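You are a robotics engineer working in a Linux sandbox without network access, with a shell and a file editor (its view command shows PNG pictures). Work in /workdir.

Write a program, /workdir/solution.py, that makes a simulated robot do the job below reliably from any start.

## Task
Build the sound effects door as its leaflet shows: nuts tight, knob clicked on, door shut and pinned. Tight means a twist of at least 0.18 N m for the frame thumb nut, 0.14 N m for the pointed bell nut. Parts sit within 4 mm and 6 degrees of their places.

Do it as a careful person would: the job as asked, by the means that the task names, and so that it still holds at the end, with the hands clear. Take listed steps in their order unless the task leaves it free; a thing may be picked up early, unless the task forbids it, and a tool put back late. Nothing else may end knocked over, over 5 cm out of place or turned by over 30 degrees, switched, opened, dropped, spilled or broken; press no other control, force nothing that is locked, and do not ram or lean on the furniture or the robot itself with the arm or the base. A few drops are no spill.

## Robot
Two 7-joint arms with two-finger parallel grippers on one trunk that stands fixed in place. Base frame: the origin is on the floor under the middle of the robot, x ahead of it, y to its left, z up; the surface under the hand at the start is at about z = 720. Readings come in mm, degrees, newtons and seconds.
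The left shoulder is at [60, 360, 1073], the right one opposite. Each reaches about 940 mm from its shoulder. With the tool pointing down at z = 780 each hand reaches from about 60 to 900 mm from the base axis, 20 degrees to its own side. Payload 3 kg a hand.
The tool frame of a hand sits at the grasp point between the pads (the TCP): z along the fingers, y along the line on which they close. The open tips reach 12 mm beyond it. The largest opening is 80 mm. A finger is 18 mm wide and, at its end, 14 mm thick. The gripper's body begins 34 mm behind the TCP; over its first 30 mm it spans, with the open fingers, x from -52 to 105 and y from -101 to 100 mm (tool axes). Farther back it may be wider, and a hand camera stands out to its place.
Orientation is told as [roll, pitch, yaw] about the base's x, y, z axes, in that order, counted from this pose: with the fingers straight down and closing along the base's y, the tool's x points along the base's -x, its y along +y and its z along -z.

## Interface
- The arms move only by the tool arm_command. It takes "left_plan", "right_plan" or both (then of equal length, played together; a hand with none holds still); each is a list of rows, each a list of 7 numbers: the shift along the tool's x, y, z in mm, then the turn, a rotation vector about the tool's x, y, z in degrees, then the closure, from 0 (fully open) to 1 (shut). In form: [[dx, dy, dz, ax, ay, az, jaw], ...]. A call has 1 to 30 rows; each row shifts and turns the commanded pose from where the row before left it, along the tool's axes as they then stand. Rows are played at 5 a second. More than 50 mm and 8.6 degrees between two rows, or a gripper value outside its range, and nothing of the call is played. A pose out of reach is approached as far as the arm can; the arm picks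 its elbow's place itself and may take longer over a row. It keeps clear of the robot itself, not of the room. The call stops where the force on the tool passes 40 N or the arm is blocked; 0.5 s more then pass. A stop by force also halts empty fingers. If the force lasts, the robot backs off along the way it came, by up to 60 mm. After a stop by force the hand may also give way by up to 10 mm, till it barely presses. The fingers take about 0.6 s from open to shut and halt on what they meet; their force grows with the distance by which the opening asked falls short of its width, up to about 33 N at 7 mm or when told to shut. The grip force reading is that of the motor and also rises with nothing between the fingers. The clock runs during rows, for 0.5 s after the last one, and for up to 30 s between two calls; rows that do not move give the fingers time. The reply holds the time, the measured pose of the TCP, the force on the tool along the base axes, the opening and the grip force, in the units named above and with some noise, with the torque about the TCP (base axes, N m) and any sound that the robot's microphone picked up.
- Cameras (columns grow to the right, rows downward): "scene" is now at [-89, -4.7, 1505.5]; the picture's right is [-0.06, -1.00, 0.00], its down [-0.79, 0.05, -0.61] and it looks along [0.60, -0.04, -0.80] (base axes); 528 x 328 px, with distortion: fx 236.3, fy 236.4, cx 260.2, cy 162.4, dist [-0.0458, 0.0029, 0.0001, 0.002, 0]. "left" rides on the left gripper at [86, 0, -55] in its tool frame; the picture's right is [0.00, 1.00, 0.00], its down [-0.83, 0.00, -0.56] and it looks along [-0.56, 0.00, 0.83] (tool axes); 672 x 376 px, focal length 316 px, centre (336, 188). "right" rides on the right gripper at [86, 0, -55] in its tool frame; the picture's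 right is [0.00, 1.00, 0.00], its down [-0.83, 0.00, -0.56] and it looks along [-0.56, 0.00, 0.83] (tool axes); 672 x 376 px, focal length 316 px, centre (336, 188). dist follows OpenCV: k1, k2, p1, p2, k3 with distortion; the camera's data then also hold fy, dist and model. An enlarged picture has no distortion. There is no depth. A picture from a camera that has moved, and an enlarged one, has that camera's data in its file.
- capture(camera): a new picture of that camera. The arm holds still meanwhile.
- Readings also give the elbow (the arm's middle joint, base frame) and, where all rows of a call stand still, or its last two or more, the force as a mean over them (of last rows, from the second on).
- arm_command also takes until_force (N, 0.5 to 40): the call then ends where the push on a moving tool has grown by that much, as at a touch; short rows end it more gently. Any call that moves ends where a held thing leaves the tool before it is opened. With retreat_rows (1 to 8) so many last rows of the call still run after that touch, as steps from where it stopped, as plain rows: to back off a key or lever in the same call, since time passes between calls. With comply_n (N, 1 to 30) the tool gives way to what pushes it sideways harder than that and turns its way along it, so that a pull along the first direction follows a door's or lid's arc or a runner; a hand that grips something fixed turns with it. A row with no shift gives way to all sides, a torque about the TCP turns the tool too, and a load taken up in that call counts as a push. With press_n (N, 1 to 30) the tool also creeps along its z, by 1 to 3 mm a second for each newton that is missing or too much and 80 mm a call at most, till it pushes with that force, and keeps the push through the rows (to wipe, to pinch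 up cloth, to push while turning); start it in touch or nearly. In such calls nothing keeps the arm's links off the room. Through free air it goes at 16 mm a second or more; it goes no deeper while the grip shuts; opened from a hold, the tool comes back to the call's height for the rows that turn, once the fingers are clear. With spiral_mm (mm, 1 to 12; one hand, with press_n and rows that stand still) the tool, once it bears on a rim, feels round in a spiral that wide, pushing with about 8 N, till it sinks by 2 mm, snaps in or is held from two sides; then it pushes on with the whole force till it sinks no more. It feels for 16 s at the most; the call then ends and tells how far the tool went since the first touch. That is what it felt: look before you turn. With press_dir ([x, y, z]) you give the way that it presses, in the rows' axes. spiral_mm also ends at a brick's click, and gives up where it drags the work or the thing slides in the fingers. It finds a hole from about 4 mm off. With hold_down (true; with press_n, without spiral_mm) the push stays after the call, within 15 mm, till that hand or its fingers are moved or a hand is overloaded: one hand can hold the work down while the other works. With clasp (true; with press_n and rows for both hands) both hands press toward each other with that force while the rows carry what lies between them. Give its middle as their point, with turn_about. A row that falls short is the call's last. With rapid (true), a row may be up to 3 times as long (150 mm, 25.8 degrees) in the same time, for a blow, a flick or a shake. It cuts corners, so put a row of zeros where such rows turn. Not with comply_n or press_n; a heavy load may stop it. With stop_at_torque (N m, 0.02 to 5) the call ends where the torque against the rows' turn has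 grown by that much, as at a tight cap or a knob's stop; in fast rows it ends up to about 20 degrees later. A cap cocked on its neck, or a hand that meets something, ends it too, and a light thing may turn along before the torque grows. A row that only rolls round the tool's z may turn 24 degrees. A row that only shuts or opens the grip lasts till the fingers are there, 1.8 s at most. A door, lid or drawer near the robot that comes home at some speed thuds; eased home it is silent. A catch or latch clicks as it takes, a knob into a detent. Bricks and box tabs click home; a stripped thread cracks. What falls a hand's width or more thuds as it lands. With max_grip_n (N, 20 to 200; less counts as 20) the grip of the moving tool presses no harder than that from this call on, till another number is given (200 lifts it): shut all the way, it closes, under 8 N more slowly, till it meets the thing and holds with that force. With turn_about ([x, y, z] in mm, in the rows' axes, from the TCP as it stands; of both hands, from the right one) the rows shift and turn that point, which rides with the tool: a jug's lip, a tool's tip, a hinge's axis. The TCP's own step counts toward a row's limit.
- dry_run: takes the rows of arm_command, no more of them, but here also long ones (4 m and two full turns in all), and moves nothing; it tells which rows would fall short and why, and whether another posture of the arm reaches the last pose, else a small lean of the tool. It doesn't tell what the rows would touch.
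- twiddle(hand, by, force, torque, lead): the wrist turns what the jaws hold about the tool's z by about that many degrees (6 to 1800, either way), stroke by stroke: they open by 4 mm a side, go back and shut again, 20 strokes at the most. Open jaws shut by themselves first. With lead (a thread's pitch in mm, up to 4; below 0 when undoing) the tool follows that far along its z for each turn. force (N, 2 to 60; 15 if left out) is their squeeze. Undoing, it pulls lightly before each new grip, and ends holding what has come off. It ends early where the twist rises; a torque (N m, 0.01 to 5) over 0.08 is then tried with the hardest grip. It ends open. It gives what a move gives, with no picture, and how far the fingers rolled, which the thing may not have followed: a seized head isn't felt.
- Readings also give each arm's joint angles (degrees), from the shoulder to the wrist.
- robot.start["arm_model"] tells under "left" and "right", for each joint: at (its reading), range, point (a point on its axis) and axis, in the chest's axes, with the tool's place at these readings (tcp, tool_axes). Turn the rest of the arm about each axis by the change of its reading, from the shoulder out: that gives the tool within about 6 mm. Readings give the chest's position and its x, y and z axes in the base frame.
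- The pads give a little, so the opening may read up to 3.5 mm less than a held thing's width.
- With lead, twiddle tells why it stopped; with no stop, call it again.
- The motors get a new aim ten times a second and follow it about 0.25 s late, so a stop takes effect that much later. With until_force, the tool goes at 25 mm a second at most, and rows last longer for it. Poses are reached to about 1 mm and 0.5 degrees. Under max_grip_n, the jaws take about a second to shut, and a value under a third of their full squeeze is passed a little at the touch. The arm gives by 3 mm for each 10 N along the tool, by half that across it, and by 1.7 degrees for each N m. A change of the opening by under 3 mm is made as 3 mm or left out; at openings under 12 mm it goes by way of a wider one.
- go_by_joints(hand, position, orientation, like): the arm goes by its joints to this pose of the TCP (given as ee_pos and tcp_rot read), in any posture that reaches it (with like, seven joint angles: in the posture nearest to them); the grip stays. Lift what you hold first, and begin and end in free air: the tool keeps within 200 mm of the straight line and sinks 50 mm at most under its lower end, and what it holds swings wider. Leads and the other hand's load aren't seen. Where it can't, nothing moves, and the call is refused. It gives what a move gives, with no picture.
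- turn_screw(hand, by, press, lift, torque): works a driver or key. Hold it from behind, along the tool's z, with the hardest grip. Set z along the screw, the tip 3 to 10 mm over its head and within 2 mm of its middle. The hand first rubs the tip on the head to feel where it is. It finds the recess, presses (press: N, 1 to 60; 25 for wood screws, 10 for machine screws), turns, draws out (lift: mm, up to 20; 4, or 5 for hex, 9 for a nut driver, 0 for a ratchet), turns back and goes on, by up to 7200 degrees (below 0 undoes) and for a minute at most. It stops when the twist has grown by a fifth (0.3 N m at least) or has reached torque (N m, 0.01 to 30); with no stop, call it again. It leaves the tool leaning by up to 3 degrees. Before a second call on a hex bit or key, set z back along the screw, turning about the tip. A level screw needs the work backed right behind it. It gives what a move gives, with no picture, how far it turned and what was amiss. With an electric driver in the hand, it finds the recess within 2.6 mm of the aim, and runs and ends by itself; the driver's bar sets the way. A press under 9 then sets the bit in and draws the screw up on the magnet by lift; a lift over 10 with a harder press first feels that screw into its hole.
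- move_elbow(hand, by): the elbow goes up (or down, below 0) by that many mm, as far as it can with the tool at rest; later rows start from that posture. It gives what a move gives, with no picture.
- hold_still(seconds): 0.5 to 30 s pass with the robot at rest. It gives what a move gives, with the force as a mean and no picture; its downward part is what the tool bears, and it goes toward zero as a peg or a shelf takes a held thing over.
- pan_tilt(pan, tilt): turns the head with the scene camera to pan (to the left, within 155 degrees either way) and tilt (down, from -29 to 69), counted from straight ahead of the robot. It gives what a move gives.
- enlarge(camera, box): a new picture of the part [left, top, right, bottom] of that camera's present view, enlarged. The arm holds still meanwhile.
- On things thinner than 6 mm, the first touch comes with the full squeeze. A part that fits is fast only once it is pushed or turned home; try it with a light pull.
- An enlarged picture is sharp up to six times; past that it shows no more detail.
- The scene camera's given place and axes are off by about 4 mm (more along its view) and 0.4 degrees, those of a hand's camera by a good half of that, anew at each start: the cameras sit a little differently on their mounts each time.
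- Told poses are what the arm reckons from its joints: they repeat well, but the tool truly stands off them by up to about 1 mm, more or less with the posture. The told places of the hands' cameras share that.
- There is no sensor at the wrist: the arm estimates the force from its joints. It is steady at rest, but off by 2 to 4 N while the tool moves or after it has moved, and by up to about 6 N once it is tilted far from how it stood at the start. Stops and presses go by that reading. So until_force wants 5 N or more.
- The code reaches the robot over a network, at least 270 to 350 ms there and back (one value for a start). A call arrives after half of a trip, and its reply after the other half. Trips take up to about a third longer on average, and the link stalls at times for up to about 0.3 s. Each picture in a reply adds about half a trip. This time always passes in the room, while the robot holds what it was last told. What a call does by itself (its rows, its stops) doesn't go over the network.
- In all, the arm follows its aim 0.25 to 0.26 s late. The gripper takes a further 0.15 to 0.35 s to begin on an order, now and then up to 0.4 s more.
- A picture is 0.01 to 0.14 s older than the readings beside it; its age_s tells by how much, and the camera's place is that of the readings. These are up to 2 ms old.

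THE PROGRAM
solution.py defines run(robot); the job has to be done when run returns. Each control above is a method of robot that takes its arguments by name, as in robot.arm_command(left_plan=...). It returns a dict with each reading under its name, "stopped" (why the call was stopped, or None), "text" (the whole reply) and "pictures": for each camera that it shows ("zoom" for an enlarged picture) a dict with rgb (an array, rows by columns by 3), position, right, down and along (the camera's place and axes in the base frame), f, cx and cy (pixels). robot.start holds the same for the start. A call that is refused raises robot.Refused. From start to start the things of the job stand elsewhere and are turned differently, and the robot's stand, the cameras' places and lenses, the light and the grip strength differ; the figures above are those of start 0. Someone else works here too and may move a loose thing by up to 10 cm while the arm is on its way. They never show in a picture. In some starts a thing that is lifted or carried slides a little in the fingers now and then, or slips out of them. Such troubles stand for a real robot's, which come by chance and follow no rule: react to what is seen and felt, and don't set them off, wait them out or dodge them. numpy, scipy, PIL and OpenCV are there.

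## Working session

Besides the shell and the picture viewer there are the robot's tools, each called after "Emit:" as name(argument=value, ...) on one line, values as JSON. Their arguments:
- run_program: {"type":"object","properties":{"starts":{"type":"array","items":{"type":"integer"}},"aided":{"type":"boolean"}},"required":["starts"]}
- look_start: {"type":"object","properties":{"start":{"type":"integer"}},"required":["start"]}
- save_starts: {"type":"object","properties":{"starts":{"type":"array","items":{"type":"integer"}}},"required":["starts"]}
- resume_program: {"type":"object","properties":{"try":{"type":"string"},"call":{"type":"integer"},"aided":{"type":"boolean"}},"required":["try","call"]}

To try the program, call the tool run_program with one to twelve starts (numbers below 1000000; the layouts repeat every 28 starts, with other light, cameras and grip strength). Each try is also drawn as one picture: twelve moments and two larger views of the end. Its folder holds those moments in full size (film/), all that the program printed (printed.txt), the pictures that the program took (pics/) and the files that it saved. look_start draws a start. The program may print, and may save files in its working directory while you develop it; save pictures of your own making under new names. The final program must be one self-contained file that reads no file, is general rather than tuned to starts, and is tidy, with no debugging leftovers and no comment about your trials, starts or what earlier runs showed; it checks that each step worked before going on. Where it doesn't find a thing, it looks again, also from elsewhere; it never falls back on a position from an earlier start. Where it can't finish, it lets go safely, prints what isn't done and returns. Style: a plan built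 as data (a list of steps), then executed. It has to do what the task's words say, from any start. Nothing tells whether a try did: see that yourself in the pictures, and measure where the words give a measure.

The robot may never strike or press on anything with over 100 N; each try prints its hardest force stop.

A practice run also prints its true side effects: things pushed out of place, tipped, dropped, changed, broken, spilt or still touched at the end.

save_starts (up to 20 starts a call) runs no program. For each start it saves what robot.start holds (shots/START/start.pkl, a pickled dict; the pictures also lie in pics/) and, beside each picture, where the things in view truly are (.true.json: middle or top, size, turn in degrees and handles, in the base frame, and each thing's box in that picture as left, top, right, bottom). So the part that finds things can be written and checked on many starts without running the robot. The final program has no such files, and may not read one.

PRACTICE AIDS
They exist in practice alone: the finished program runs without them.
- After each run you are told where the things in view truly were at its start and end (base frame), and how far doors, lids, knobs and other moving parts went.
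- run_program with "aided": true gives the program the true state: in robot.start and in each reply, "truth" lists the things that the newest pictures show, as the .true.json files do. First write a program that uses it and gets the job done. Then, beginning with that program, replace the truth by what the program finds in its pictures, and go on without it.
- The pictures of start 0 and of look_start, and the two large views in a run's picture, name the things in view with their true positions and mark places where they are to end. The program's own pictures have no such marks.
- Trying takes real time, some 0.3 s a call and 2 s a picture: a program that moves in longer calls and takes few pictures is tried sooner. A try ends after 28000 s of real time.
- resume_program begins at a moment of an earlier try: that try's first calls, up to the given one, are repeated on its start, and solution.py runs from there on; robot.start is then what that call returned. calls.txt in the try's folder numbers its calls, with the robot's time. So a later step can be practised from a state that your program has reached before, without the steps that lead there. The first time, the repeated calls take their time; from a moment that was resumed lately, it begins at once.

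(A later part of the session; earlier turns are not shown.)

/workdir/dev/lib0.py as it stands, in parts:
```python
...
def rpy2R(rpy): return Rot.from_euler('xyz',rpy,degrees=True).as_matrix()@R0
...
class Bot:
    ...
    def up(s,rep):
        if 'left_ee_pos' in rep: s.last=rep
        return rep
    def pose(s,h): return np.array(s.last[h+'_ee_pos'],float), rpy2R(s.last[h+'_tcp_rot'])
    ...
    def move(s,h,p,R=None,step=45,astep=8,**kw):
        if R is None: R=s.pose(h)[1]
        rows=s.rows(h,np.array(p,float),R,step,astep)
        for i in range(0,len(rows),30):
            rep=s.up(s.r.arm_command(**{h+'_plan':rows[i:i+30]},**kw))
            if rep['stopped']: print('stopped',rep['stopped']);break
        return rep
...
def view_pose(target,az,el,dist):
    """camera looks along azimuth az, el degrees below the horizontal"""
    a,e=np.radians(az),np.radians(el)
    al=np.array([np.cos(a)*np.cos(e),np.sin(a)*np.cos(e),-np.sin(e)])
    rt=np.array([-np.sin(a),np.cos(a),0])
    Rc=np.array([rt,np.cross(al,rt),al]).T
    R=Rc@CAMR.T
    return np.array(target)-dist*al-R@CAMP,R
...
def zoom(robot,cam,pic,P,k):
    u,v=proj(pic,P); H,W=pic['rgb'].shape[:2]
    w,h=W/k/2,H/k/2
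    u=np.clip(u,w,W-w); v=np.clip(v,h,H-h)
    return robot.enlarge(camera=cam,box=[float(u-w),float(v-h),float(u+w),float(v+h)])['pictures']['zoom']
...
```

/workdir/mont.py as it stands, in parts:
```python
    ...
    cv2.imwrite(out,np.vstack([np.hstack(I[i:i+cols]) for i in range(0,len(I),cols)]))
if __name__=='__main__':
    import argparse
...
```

View /workdir/v/a.png

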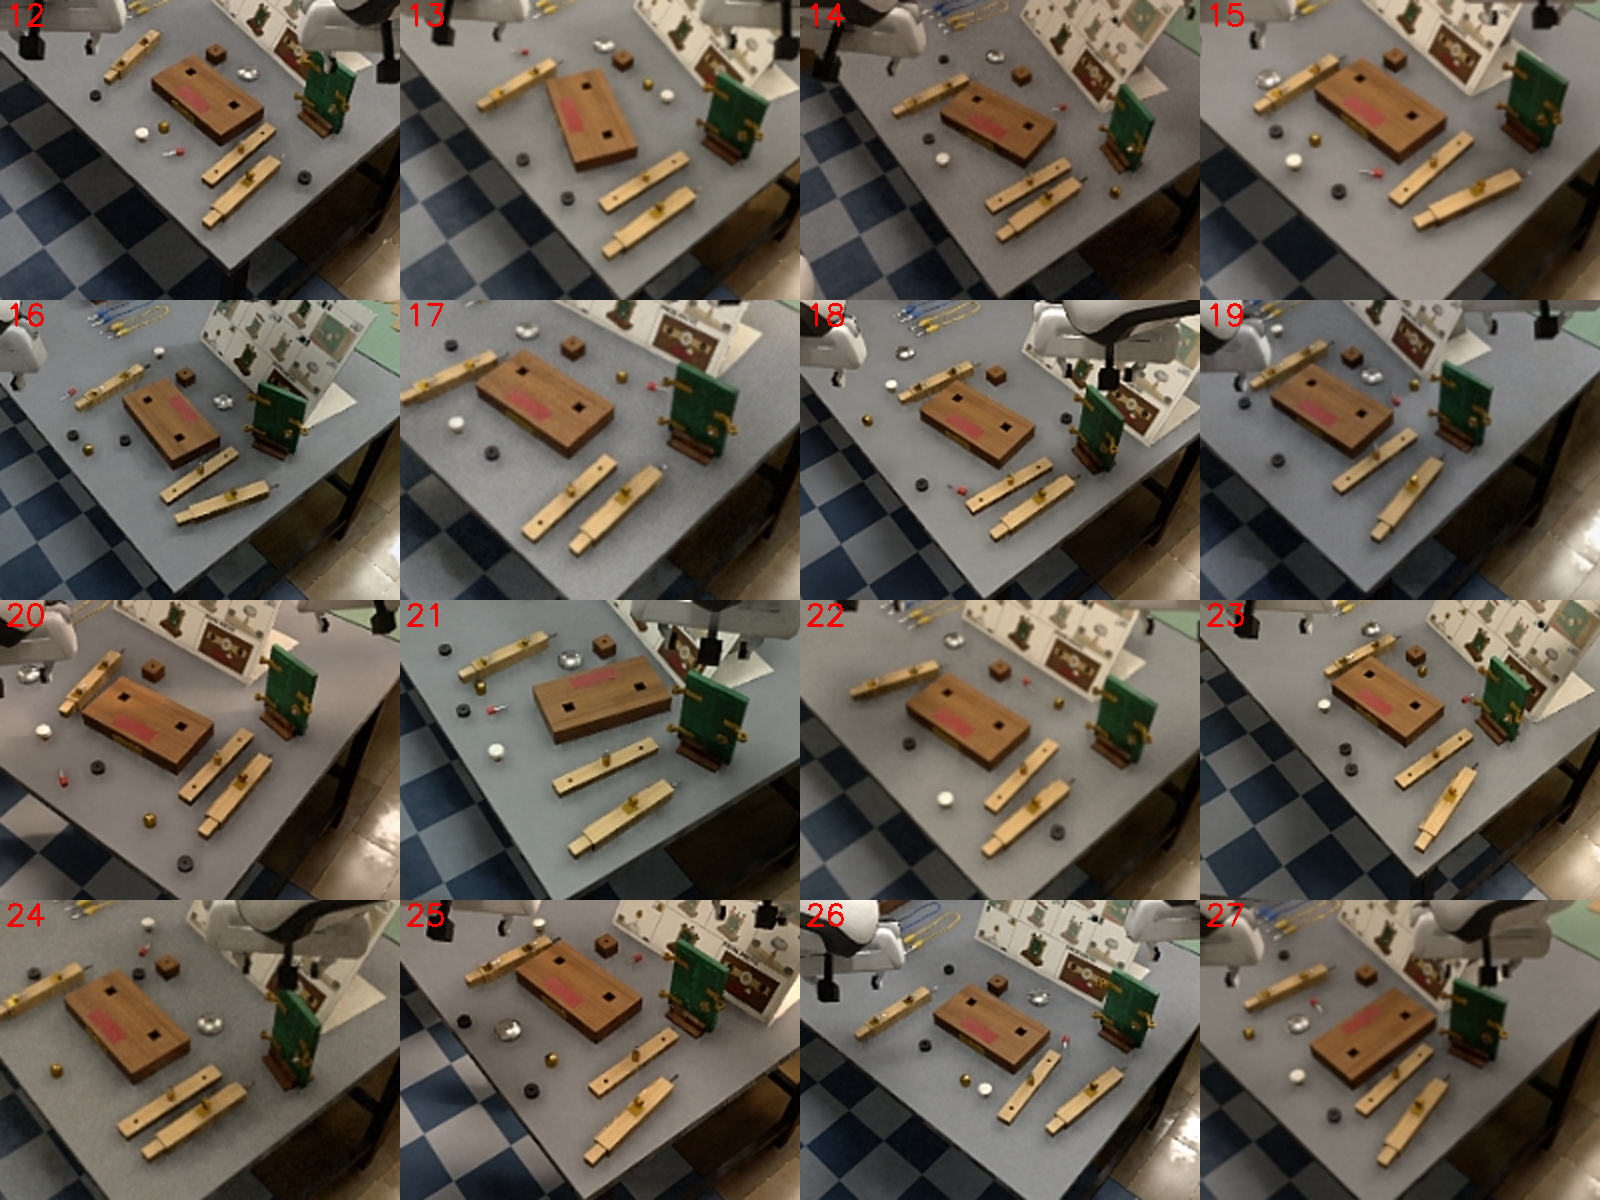

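```bash
cd /workdir; cat > dev/e3.py <<'E'
def run(robot):
    b=Bot(robot)
    out={}
    def shot(h,name,P,az,el,dist,zs):
        p,R=view_pose(P,az,el,dist)
        p0,R0_=b.pose(h)
        hi=max(p0[2],p[2],990)
        b.move(h,[p0[0],p0[1],hi]); b.move(h,[p[0],p[1],hi],R); r=b.move(h,p,R)
        robot.hold_still(seconds=0.5)
        pic=robot.capture(camera=h)['pictures'][h]
        out[name]=pic; print(name,r[h+'_ee_pos'],np.round(p),r['stopped'])
        for i,(Q,k) in enumerate(zs):
            out[f'{name}_z{i}']=zoom(robot,h,pic,Q,k)
    d=lambda a:np.array([np.cos(np.radians(a)),np.sin(np.radians(a)),0])
    b.move('right',[400,-500,1100],rpy2R([0,0,0]))
    P=np.array([702,124,741.]); e=d(-41)
    shot('left','hp_top',P,49,88,220,[(P-e*70,3),(P,3),(P+e*70,3)])
    shot('left','hp_side',P,-131,50,260,[(P-e*70,3.5),(P,3.5),(P+e*70,3.5)])
    P=np.array([622,-24,760.]); e=d(-140)
    shot('left','pl_top',P,-50,88,220,[(P-e*68+d(-50)*17,5),(P+e*68+d(-50)*17,5)])
    shot('left','pl_obl',P,-50,50,260,[(P-e*68+d(-50)*17,5),(P+e*68+d(-50)*17,5)])
    for n,P in dict(nut=[606,259,727],bnut=[586,116,731],dome=[859,123,729]).items():
        shot('left',n,np.array(P),-20,45,220,[(P,6)])
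    for n,P in dict(knob=[715,-123,733],pin=[634,-214,727],block=[753,-60,740]).items():
        shot('left',n,np.array(P),-50,50,260,[(P,6)])
    P=np.array([510,-279,806.]); e=d(-141)
    shot('left','door_f',P,-51,35,290,[(P-e*45+[0,0,45],3),(P-e*45-[0,0,45],3),(P+e*45,3)])
    shot('left','door_t',P+[0,0,80],-51,85,200,[(P-e*55+[0,0,45],5),(P+e*55,5)])
    b.move('left',[400,450,1100],rpy2R([0,0,0]))
    P=np.array([361,-147,745.]); e=d(-35)
    shot('right','lp_top',P,55,88,220,[(P-e*70,3),(P,3),(P+e*70,3)])
    shot('right','lp_side',P,55,40,260,[(P-e*70,3.5),(P,3.5),(P+e*70,3.5)])
    shot('right','lp_end',P,-35,50,260,[(P-e*70,3.5),(P,3.5)])
    P=np.array([456,-131,746.]); e=d(-43)
    shot('right','li_top',P,47,88,220,[(P-e*70,5),(P,5),(P+e*70,5)])
    shot('right','li_side',P,47,55,260,[(P,5)])
    pickle.dump(out,open('survey0.pkl','wb'))
E
cat dev/lib0.py dev/e3.py > solution.py
```

```text
(no output)
```

Emit:
run_program(starts=[0])

```text
start 0: the program ran to its end; ended at 150 s after 120 calls; force stops 0; side effects: none; picture: runs/005_start0/film.png
truly, at the start (base frame, mm): door plinth middle [622.0, -24.0, 740.0], turned -140.0 degrees; hinge post middle [702.0, 124.0, 741.0], turned -131.0 degrees; latch post middle [361.0, -147.0, 745.0], turned -125.0 degrees; small door middle [510.0, -279.0, 806.0], turned -141.0 degrees; lintel middle [456.0, -131.0, 746.0], turned -43.0 degrees; bell dome middle [859.0, 123.0, 729.0], turned -77.0 degrees; locking pin middle [634.0, -214.0, 727.0], turned -21.0 degrees; china door knob middle [715.0, -123.0, 733.0], turned -101.0 degrees; frame thumb nut middle [606.0, 259.0, 727.0], turned -39.0 degrees; frame thumb nut middle [396.0, -3.0, 727.0], turned 85.0 degrees; pointed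 bell nut middle [586.0, 116.0, 731.0], turned -70.0 degrees; slotted door rest middle [518.0, -286.0, 732.0], turned -141.0 degrees; door leaflet middle [820.0, -279.0, 853.0], turned -129.0 degrees; pin block middle [753.0, -60.0, 735.0], turned -135.0 degrees; yellow jumper plug middle [927.0, 148.0, 727.0], turned -135.0 degrees; yellow jumper plug middle [952.0, 174.0, 727.0], turned -135.0 degrees
truly, at the end (base frame, mm): door plinth middle [622.0, -24.0, 740.0], turned -140.0 degrees; hinge post middle [702.0, 124.0, 741.0], turned -131.0 degrees; latch post middle [361.0, -147.0, 745.0], turned -125.0 degrees; small door middle [510.0, -279.0, 806.0], turned -141.0 degrees; lintel middle [456.0, -131.0, 746.0], turned -43.0 degrees; bell dome middle [859.0, 123.0, 729.0], turned -77.0 degrees; locking pin middle [634.0, -214.0, 727.0], turned -21.0 degrees; china door knob middle [715.0, -123.0, 733.0], turned -101.0 degrees; frame thumb nut middle [606.0, 259.0, 727.0], turned -39.0 degrees; frame thumb nut middle [396.0, -3.0, 727.0], turned 85.0 degrees; pointed bell nut middle [586.0, 116.0, 731.0], turned -70.0 degrees; slotted door rest middle [518.0, -286.0, 732.0], turned -141.0 degrees; pin block middle [753.0, -60.0, 735.0], turned -135.0 degrees; door leaflet middle [820.0, -279.0, 853.0], turned -129.0 degrees
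hp_top [726.6, 150.8, 869.2] [726. 151. 869.] None
hp_side [751.1, 181.0, 893.7] [752. 181. 894.] None
pl_top [663.2, -6.6, 981.3] [645. -52. 888.] None
pl_obl [572.8, 33.9, 914.1] [573.  34. 913.] None
nut [548.7, 280.1, 846.0] [549. 280. 845.] None
bnut [529.6, 137.3, 848.4] [529. 137. 849.] None
dome [802.3, 143.6, 848.0] [802. 144. 847.] None
knob [665.1, -65.6, 886.1] [666. -65. 886.] None
pin [585.8, -156.6, 881.8] [ 585. -156.  880.] None
block [705.1, -2.1, 894.3] [704.  -2. 893.] None
door_f [421.9, -172.5, 952.0] [ 423. -172.  952.] None
door_t [490.1, -256.4, 996.1] [ 530. -303.  995.] None
lp_top [381.8, -117.3, 872.7] [ 382. -117.  873.] None
lp_side [303.6, -228.9, 991.1] [ 303. -230.  883.] None
lp_end [298.8, -103.4, 898.7] [ 299. -103.  898.] None
li_top [479.7, -105.4, 873.7] [ 481. -105.  874.] None
li_side [412.8, -177.1, 906.4] [ 414. -176.  905.] None
```

```bash
cd /workdir; ls runs/005_start0; cat > pk.py <<'E'
import sys,pickle,cv2,numpy as np
def sheet(D,keys,out='v/a.png',cols=2,flip=True,scale=1):
    I=[]
    for k in keys:
        im=D[k]['rgb'][:,:,::-1]
        if flip: im=im[::-1,::-1]
        im=im.copy()
        if scale!=1: im=cv2.resize(im,None,fx=scale,fy=scale,interpolation=cv2.INTER_CUBIC if scale>1 else cv2.INTER_AREA)
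        cv2.putText(im,str(k),(3,14),0,.5,(0,0,255),1); I.append(im)
    H=max(i.shape[0] for i in I);W=max(i.shape[1] for i in I)
    I=[cv2.copyMakeBorder(i,0,H-i.shape[0],0,W-i.shape[1],0) for i in I]
    while len(I)%cols: I.append(I[0]*0)
    cv2.imwrite(out,np.vstack([np.hstack(I[i:i+cols]) for i in range(0,len(I),cols)]))
if __name__=='__main__':
    D=pickle.load(open(sys.argv[1],'rb'))
    sheet(D,[k for k in D if any(k.startswith(p) for p in sys.argv[3:])],sys.argv[2])
E
f=$(find . -name survey0.pkl); echo $f; python3 pk.py $f v/a.png hp_; python3 pk.py $f v/b.png lp_top lp_end_z lp_side_z1 lp_side_z2
```

```text
calls.txt
film
film.png
pics
printed.txt
solution.py
survey0.pkl
./runs/005_start0/survey0.pkl
```

View /workdir/v/a.png

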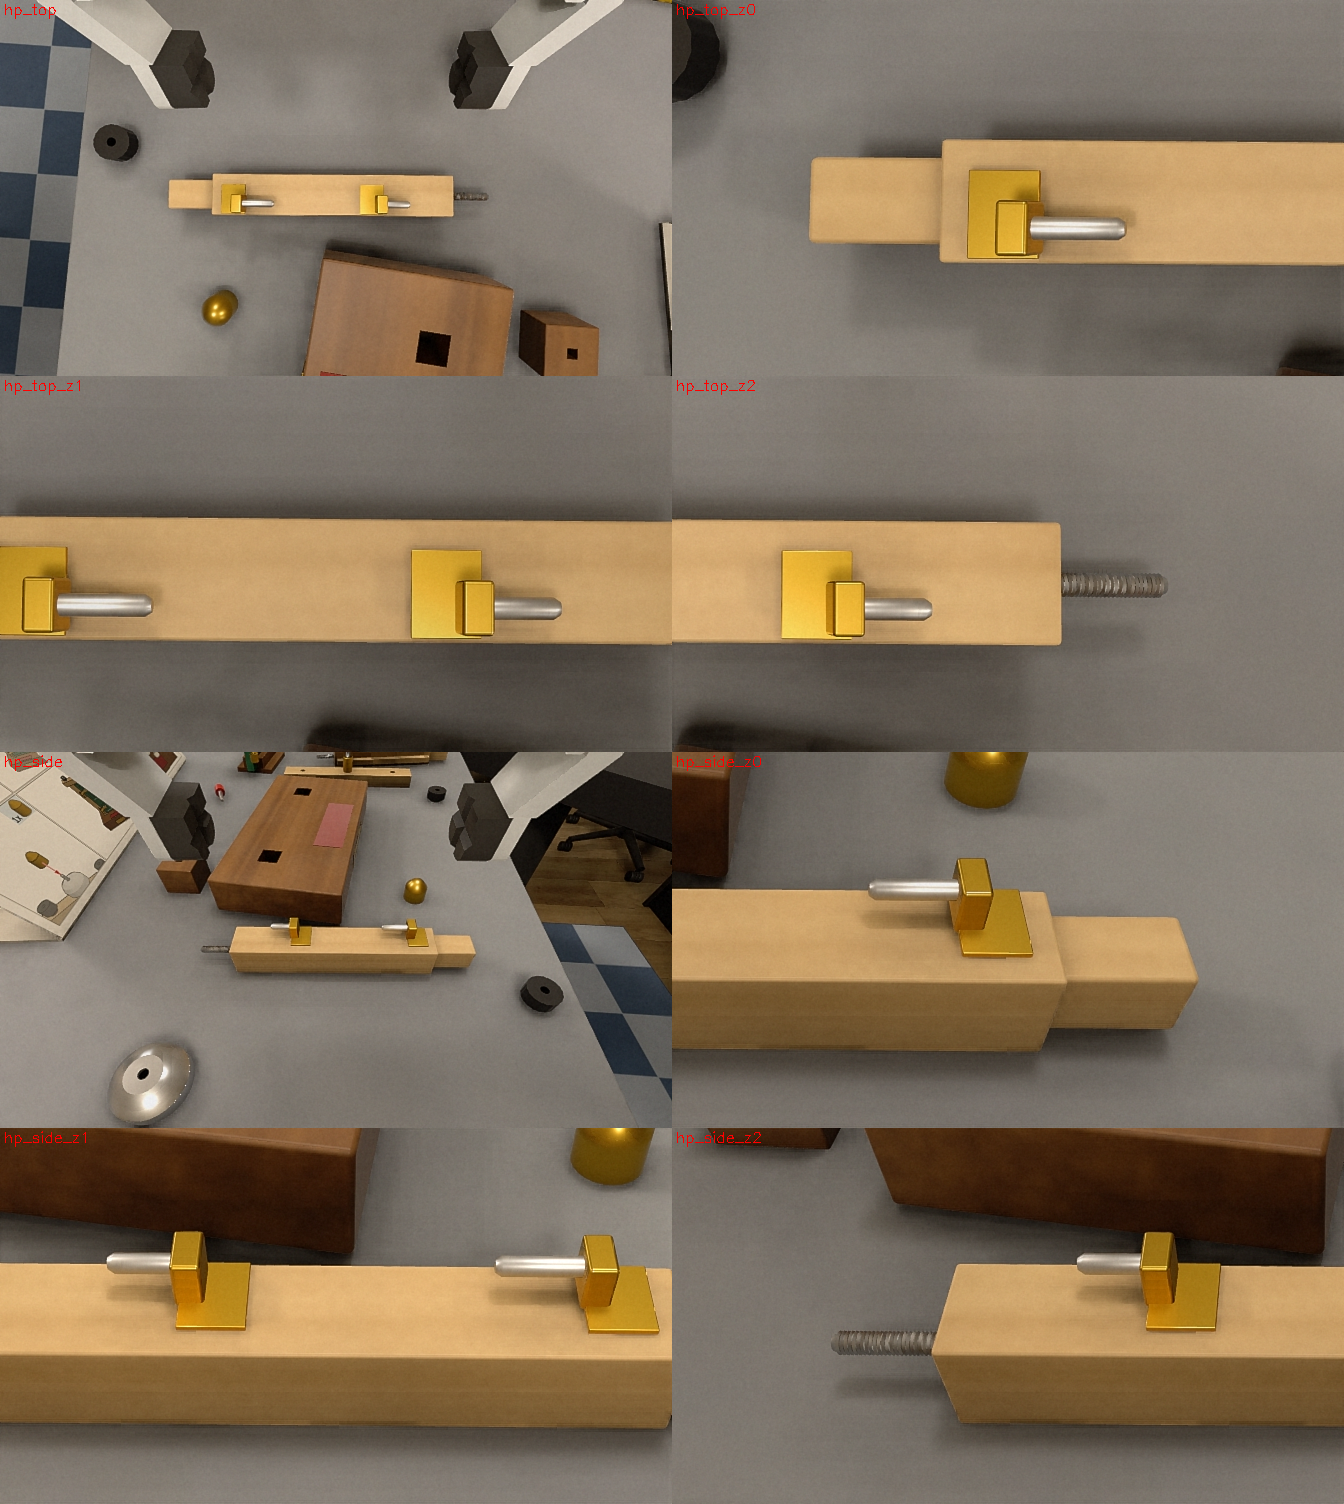

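View /workdir/v/b.png

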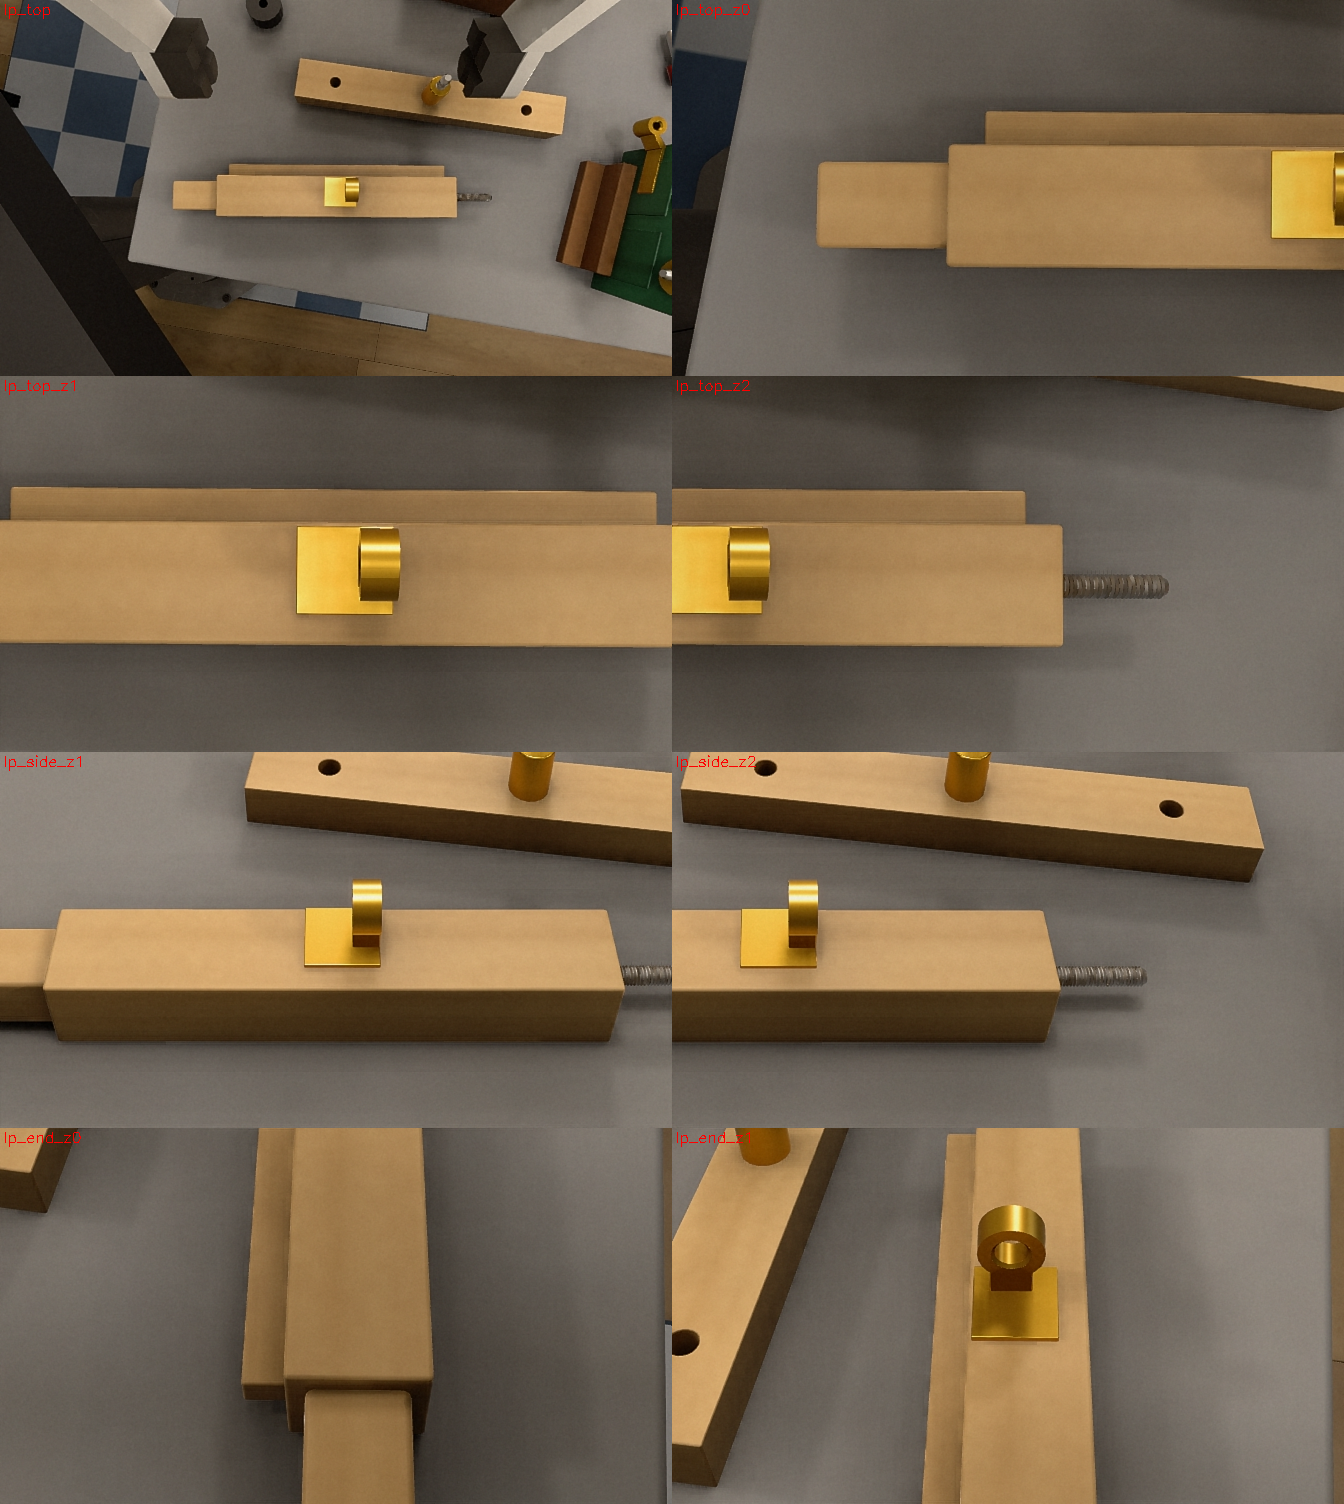

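```bash
cd /workdir; f=runs/005_start0/survey0.pkl; python3 pk.py $f v/a.png door_ li_side_z; python3 pk.py $f v/b.png nut_z bnut_z dome_z knob_z pin_z block_z pl_obl_z
```

```text
(no output)
```

View /workdir/v/a.png

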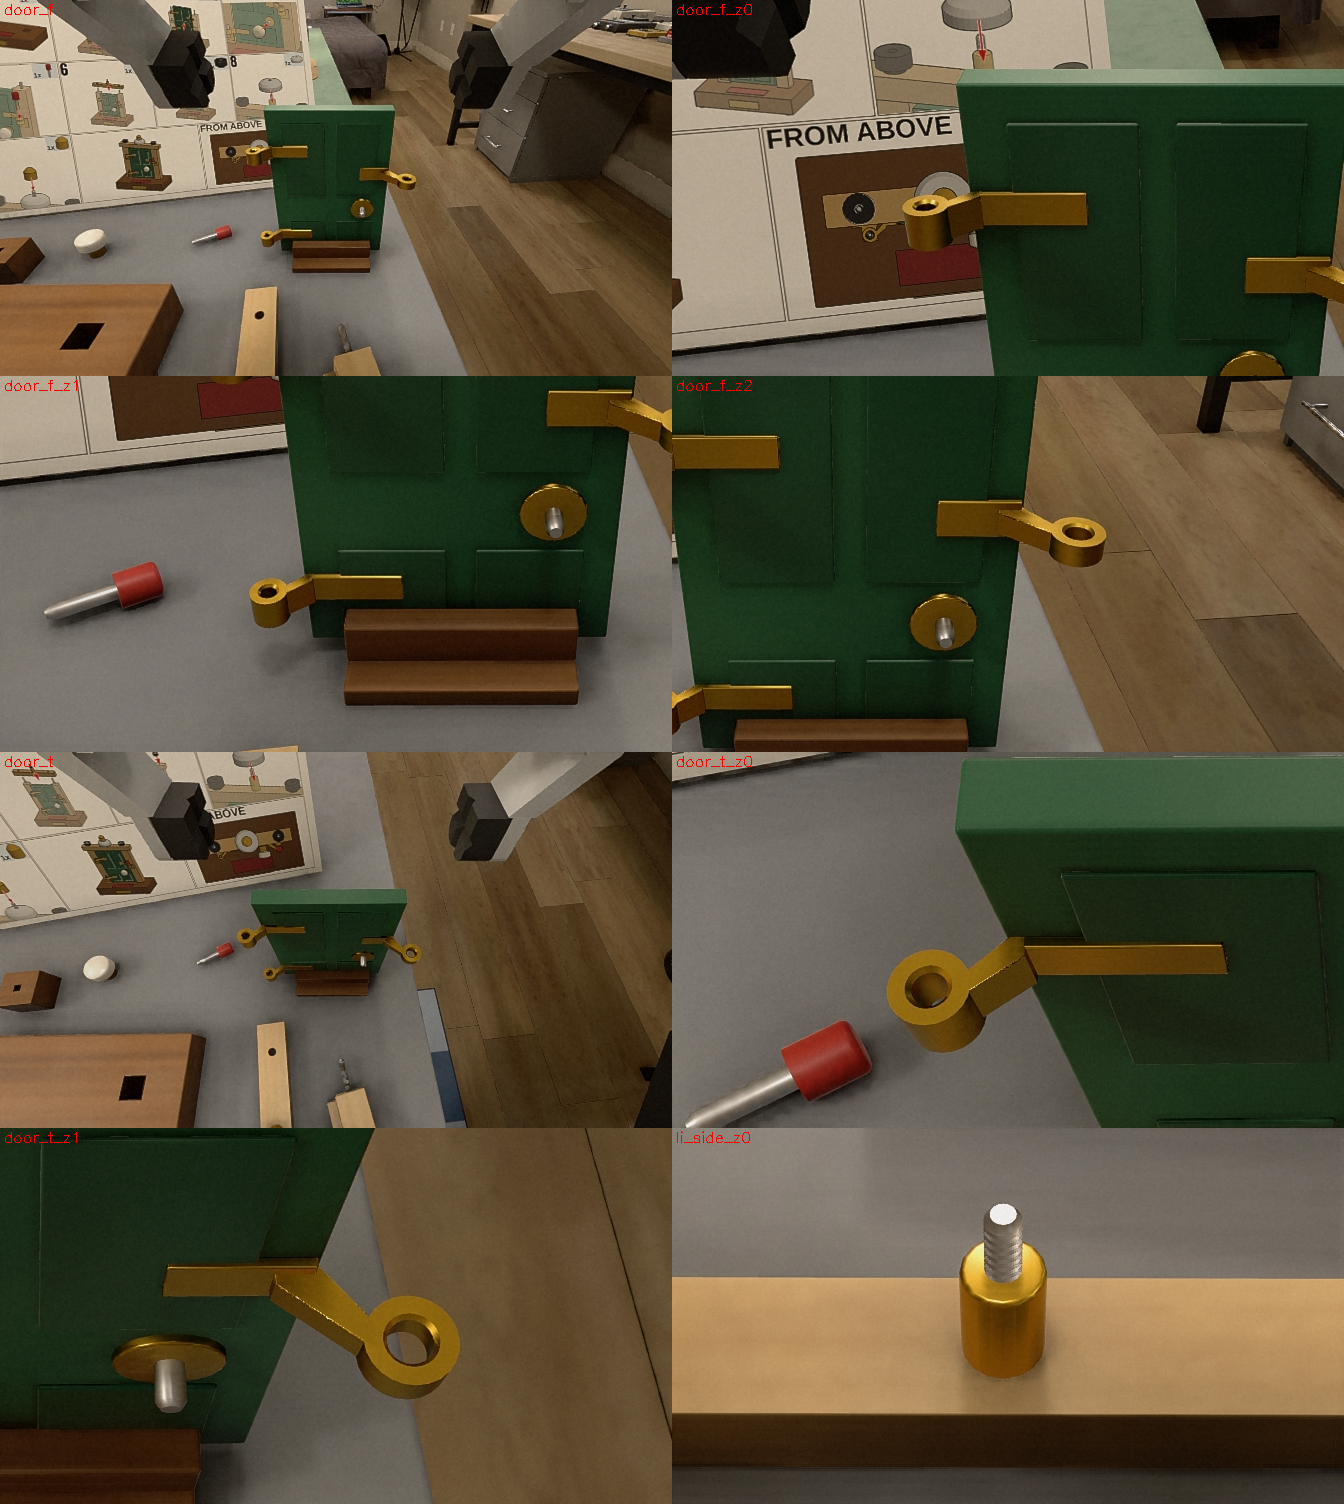

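View /workdir/v/b.png

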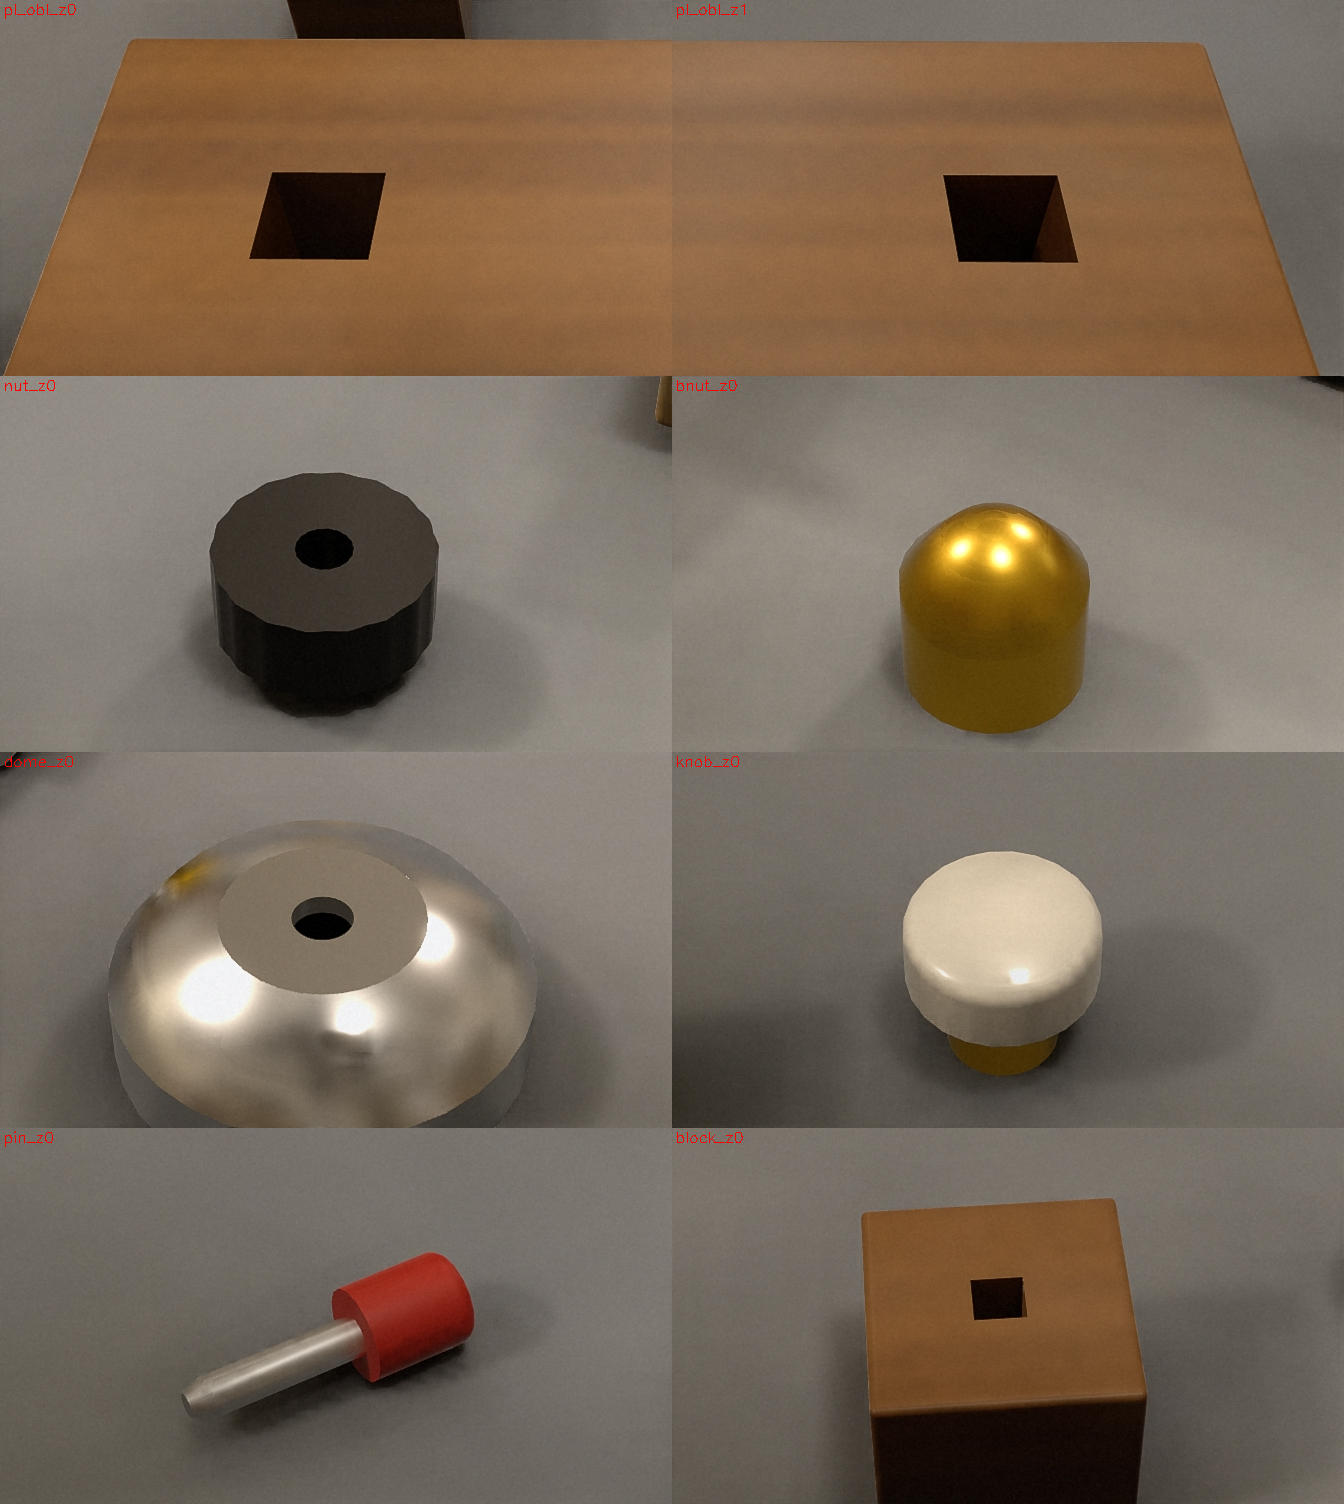

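```bash
cd /workdir; cat > dev/e4.py <<'E'
def run(robot):
    b=Bot(robot)
    out={}
    # left hand posed, right camera looks horizontally along +y
    T=np.array([480,120,1020.])
    p,R=view_pose(T+[0,0,70],90,0,420)
    b.move('left',[480,300,1050]); b.move('right',[p[0],-350,1050]); r=b.move('right',p,R); print(r['right_ee_pos'],p)
    for name,rpy in dict(side=[0,0,0],front=[0,0,90],back=[0,0,-90],under=[-80,0,0]).items():
        r=b.move('left',T,rpy2R(rpy)); print(r['left_ee_pos'],r['left_tcp_rot'])
        r=b.up(robot.hold_still(seconds=0.5))
        pic=robot.capture(camera='right')['pictures']['right']; pp,RR=b.pose('left')
        out[name]=pic; pic['tool']=(pp,RR)
        z=zoom(robot,'right',pic,pp-RR[:,2]*50,2); z['tool']=(pp,RR); out[name+'_z']=z
        z=zoom(robot,'right',pic,pp-RR[:,2]*10,6); z['tool']=(pp,RR); out[name+'_zz']=z
    b.move('left',T,rpy2R([0,0,0]))
    pic=robot.capture(camera='left')['pictures']['left']; pp,RR=b.pose('left')
    out['own_a']=zoom(robot,'left',pic,pp+RR[:,1]*45,4); out['own_b']=zoom(robot,'left',pic,pp-RR[:,1]*45,4)
    b.jaw['left']=1.; r=b.move('left',T); print(r['left_grip_width'],r['left_grip_force'])
    out['own_c']=zoom(robot,'left',pic,pp,4)
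    b.move('right',[400,-450,1100],rpy2R([0,0,0]))
    # push the plinth from the front
    f=np.array([np.cos(np.radians(-50)),np.sin(np.radians(-50)),0])
    c=np.array([622,-24,752.])
    R=rpy2R([0,0,-50])
    b.move('left',c-f*85+[0,0,100],R); b.move('left',c-f*85,R); b.move('left',c-f*74,R)
    for i in range(8):
        r=b.move('left',c-f*(72-2*i),R,step=1); r=b.up(robot.hold_still(seconds=0.6))
        print(i,np.round((np.array(r['left_ee_pos'])-c)@f,1),r['left_ft_force'],r['stopped'])
    b.move('left',c-f*85,R); b.move('left',c-f*85+[0,0,150],R)
    pickle.dump(out,open('hand.pkl','wb'))
E
cat dev/lib0.py dev/e4.py > solution.py
```

```text
(no output)
```

Emit:
run_program(starts=[0], aided=true)

```text
start 0: the program ran to its end; ended at 74 s after 51 calls; force stops 0; side effects: none; picture: runs/006_start0/film.png
truly, at the start (base frame, mm): door plinth middle [622.0, -24.0, 740.0], turned -140.0 degrees; hinge post middle [702.0, 124.0, 741.0], turned -131.0 degrees; latch post middle [361.0, -147.0, 745.0], turned -125.0 degrees; small door middle [510.0, -279.0, 806.0], turned -141.0 degrees; lintel middle [456.0, -131.0, 746.0], turned -43.0 degrees; bell dome middle [859.0, 123.0, 729.0], turned -77.0 degrees; locking pin middle [634.0, -214.0, 727.0], turned -21.0 degrees; china door knob middle [715.0, -123.0, 733.0], turned -101.0 degrees; frame thumb nut middle [606.0, 259.0, 727.0], turned -39.0 degrees; frame thumb nut middle [396.0, -3.0, 727.0], turned 85.0 degrees; pointed bell nut middle [586.0, 116.0, 731.0], turned -70.0 degrees; slotted door rest middle [518.0, -286.0, 732.0], turned -141.0 degrees; door leaflet middle [820.0, -279.0, 853.0], turned -129.0 degrees; pin block middle [753.0, -60.0, 735.0],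 turned -135.0 degrees; yellow jumper plug middle [927.0, 148.0, 727.0], turned -135.0 degrees; yellow jumper plug middle [952.0, 174.0, 727.0], turned -135.0 degrees
truly, at the end (base frame, mm): door plinth middle [631.0, -34.0, 740.0], turned -140.0 degrees; hinge post middle [702.0, 124.0, 741.0], turned -131.0 degrees; latch post middle [361.0, -147.0, 745.0], turned -125.0 degrees; small door middle [510.0, -279.0, 806.0], turned -141.0 degrees; lintel middle [456.0, -131.0, 746.0], turned -43.0 degrees; bell dome middle [859.0, 123.0, 729.0], turned -77.0 degrees; locking pin middle [634.0, -214.0, 727.0], turned -21.0 degrees; china door knob middle [715.0, -123.0, 733.0], turned -101.0 degrees; frame thumb nut middle [606.0, 259.0, 727.0], turned -39.0 degrees; pointed bell nut middle [586.0, 116.0, 731.0], turned -70.0 degrees; pin block middle [753.0, -60.0, 735.0], turned -135.0 degrees; slotted door rest middle [518.0, -286.0, 732.0], turned -141.0 degrees; door leaflet middle [820.0, -279.0, 853.0], turned -129.0 degrees; yellow jumper plug middle [927.0, 148.0, 727.0], turned -135.0 degrees; yellow jumper plug middle [952.0, 174.0, 727.0], turned -135.0 degrees
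[480.8, -206.3, 1131.3] [ 480.         -206.31234381 1130.54162155]
[479.7, 121.2, 1020.2] [0.0, 0.1, 0.1]
[480.3, 119.5, 1020.6] [-0.1, 0.1, 90.2]
[480.0, 119.3, 1021.2] [0.0, 0.0, 140.6]
[479.2, 119.7, 1019.5] [-80.2, -0.2, 0.2]
0.0 25.7
0 -72.1 [0.0, 1.2, -0.7] None
1 -71.0 [-3.6, 2.0, -1.1] None
2 -69.3 [-4.2, 5.2, 1.6] None
3 -65.1 [-3.1, 5.6, 1.3] None
4 -63.7 [-3.6, 4.3, 3.4] None
5 -62.5 [-2.9, 4.7, 2.2] None
6 -60.4 [-3.1, 5.1, 0.9] None
7 -58.3 [-4.3, 7.0, 1.9] None
```

```bash
cd /workdir; python3 - <<'E'
import pickle,numpy as np,cv2
from pk import sheet
D=pickle.load(open('runs/006_start0/hand.pkl','rb'))
def proj(p,P):
    d=np.array(P,float)-p['position']; z=d@p['along']
    return int(round(p['cx']+p['f']*(d@p['right'])/z)), int(round(p['cy']+p['f']*(d@p['down'])/z))
for k,ax in (('side',0),('side_z',0),('front',1),('front_z',1)):
    p=D[k]; pp,R=p['tool']; im=p['rgb']=p['rgb'].copy()
    for a in range(-100,101,20):
        for z in range(-240,21,20):
            cv2.circle(im,proj(p,pp+R[:,ax]*a+R[:,2]*z),1,(255,0,0) if a%100 or z%100 else (0,0,255),-1)
sheet(D,['side','side_z','front','front_z','side_zz','front_zz','under_z','under_zz'])
sheet(D,['own_a','own_b','own_c','back_zz'],'v/b.png')
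E
```

```text
(no output)
```

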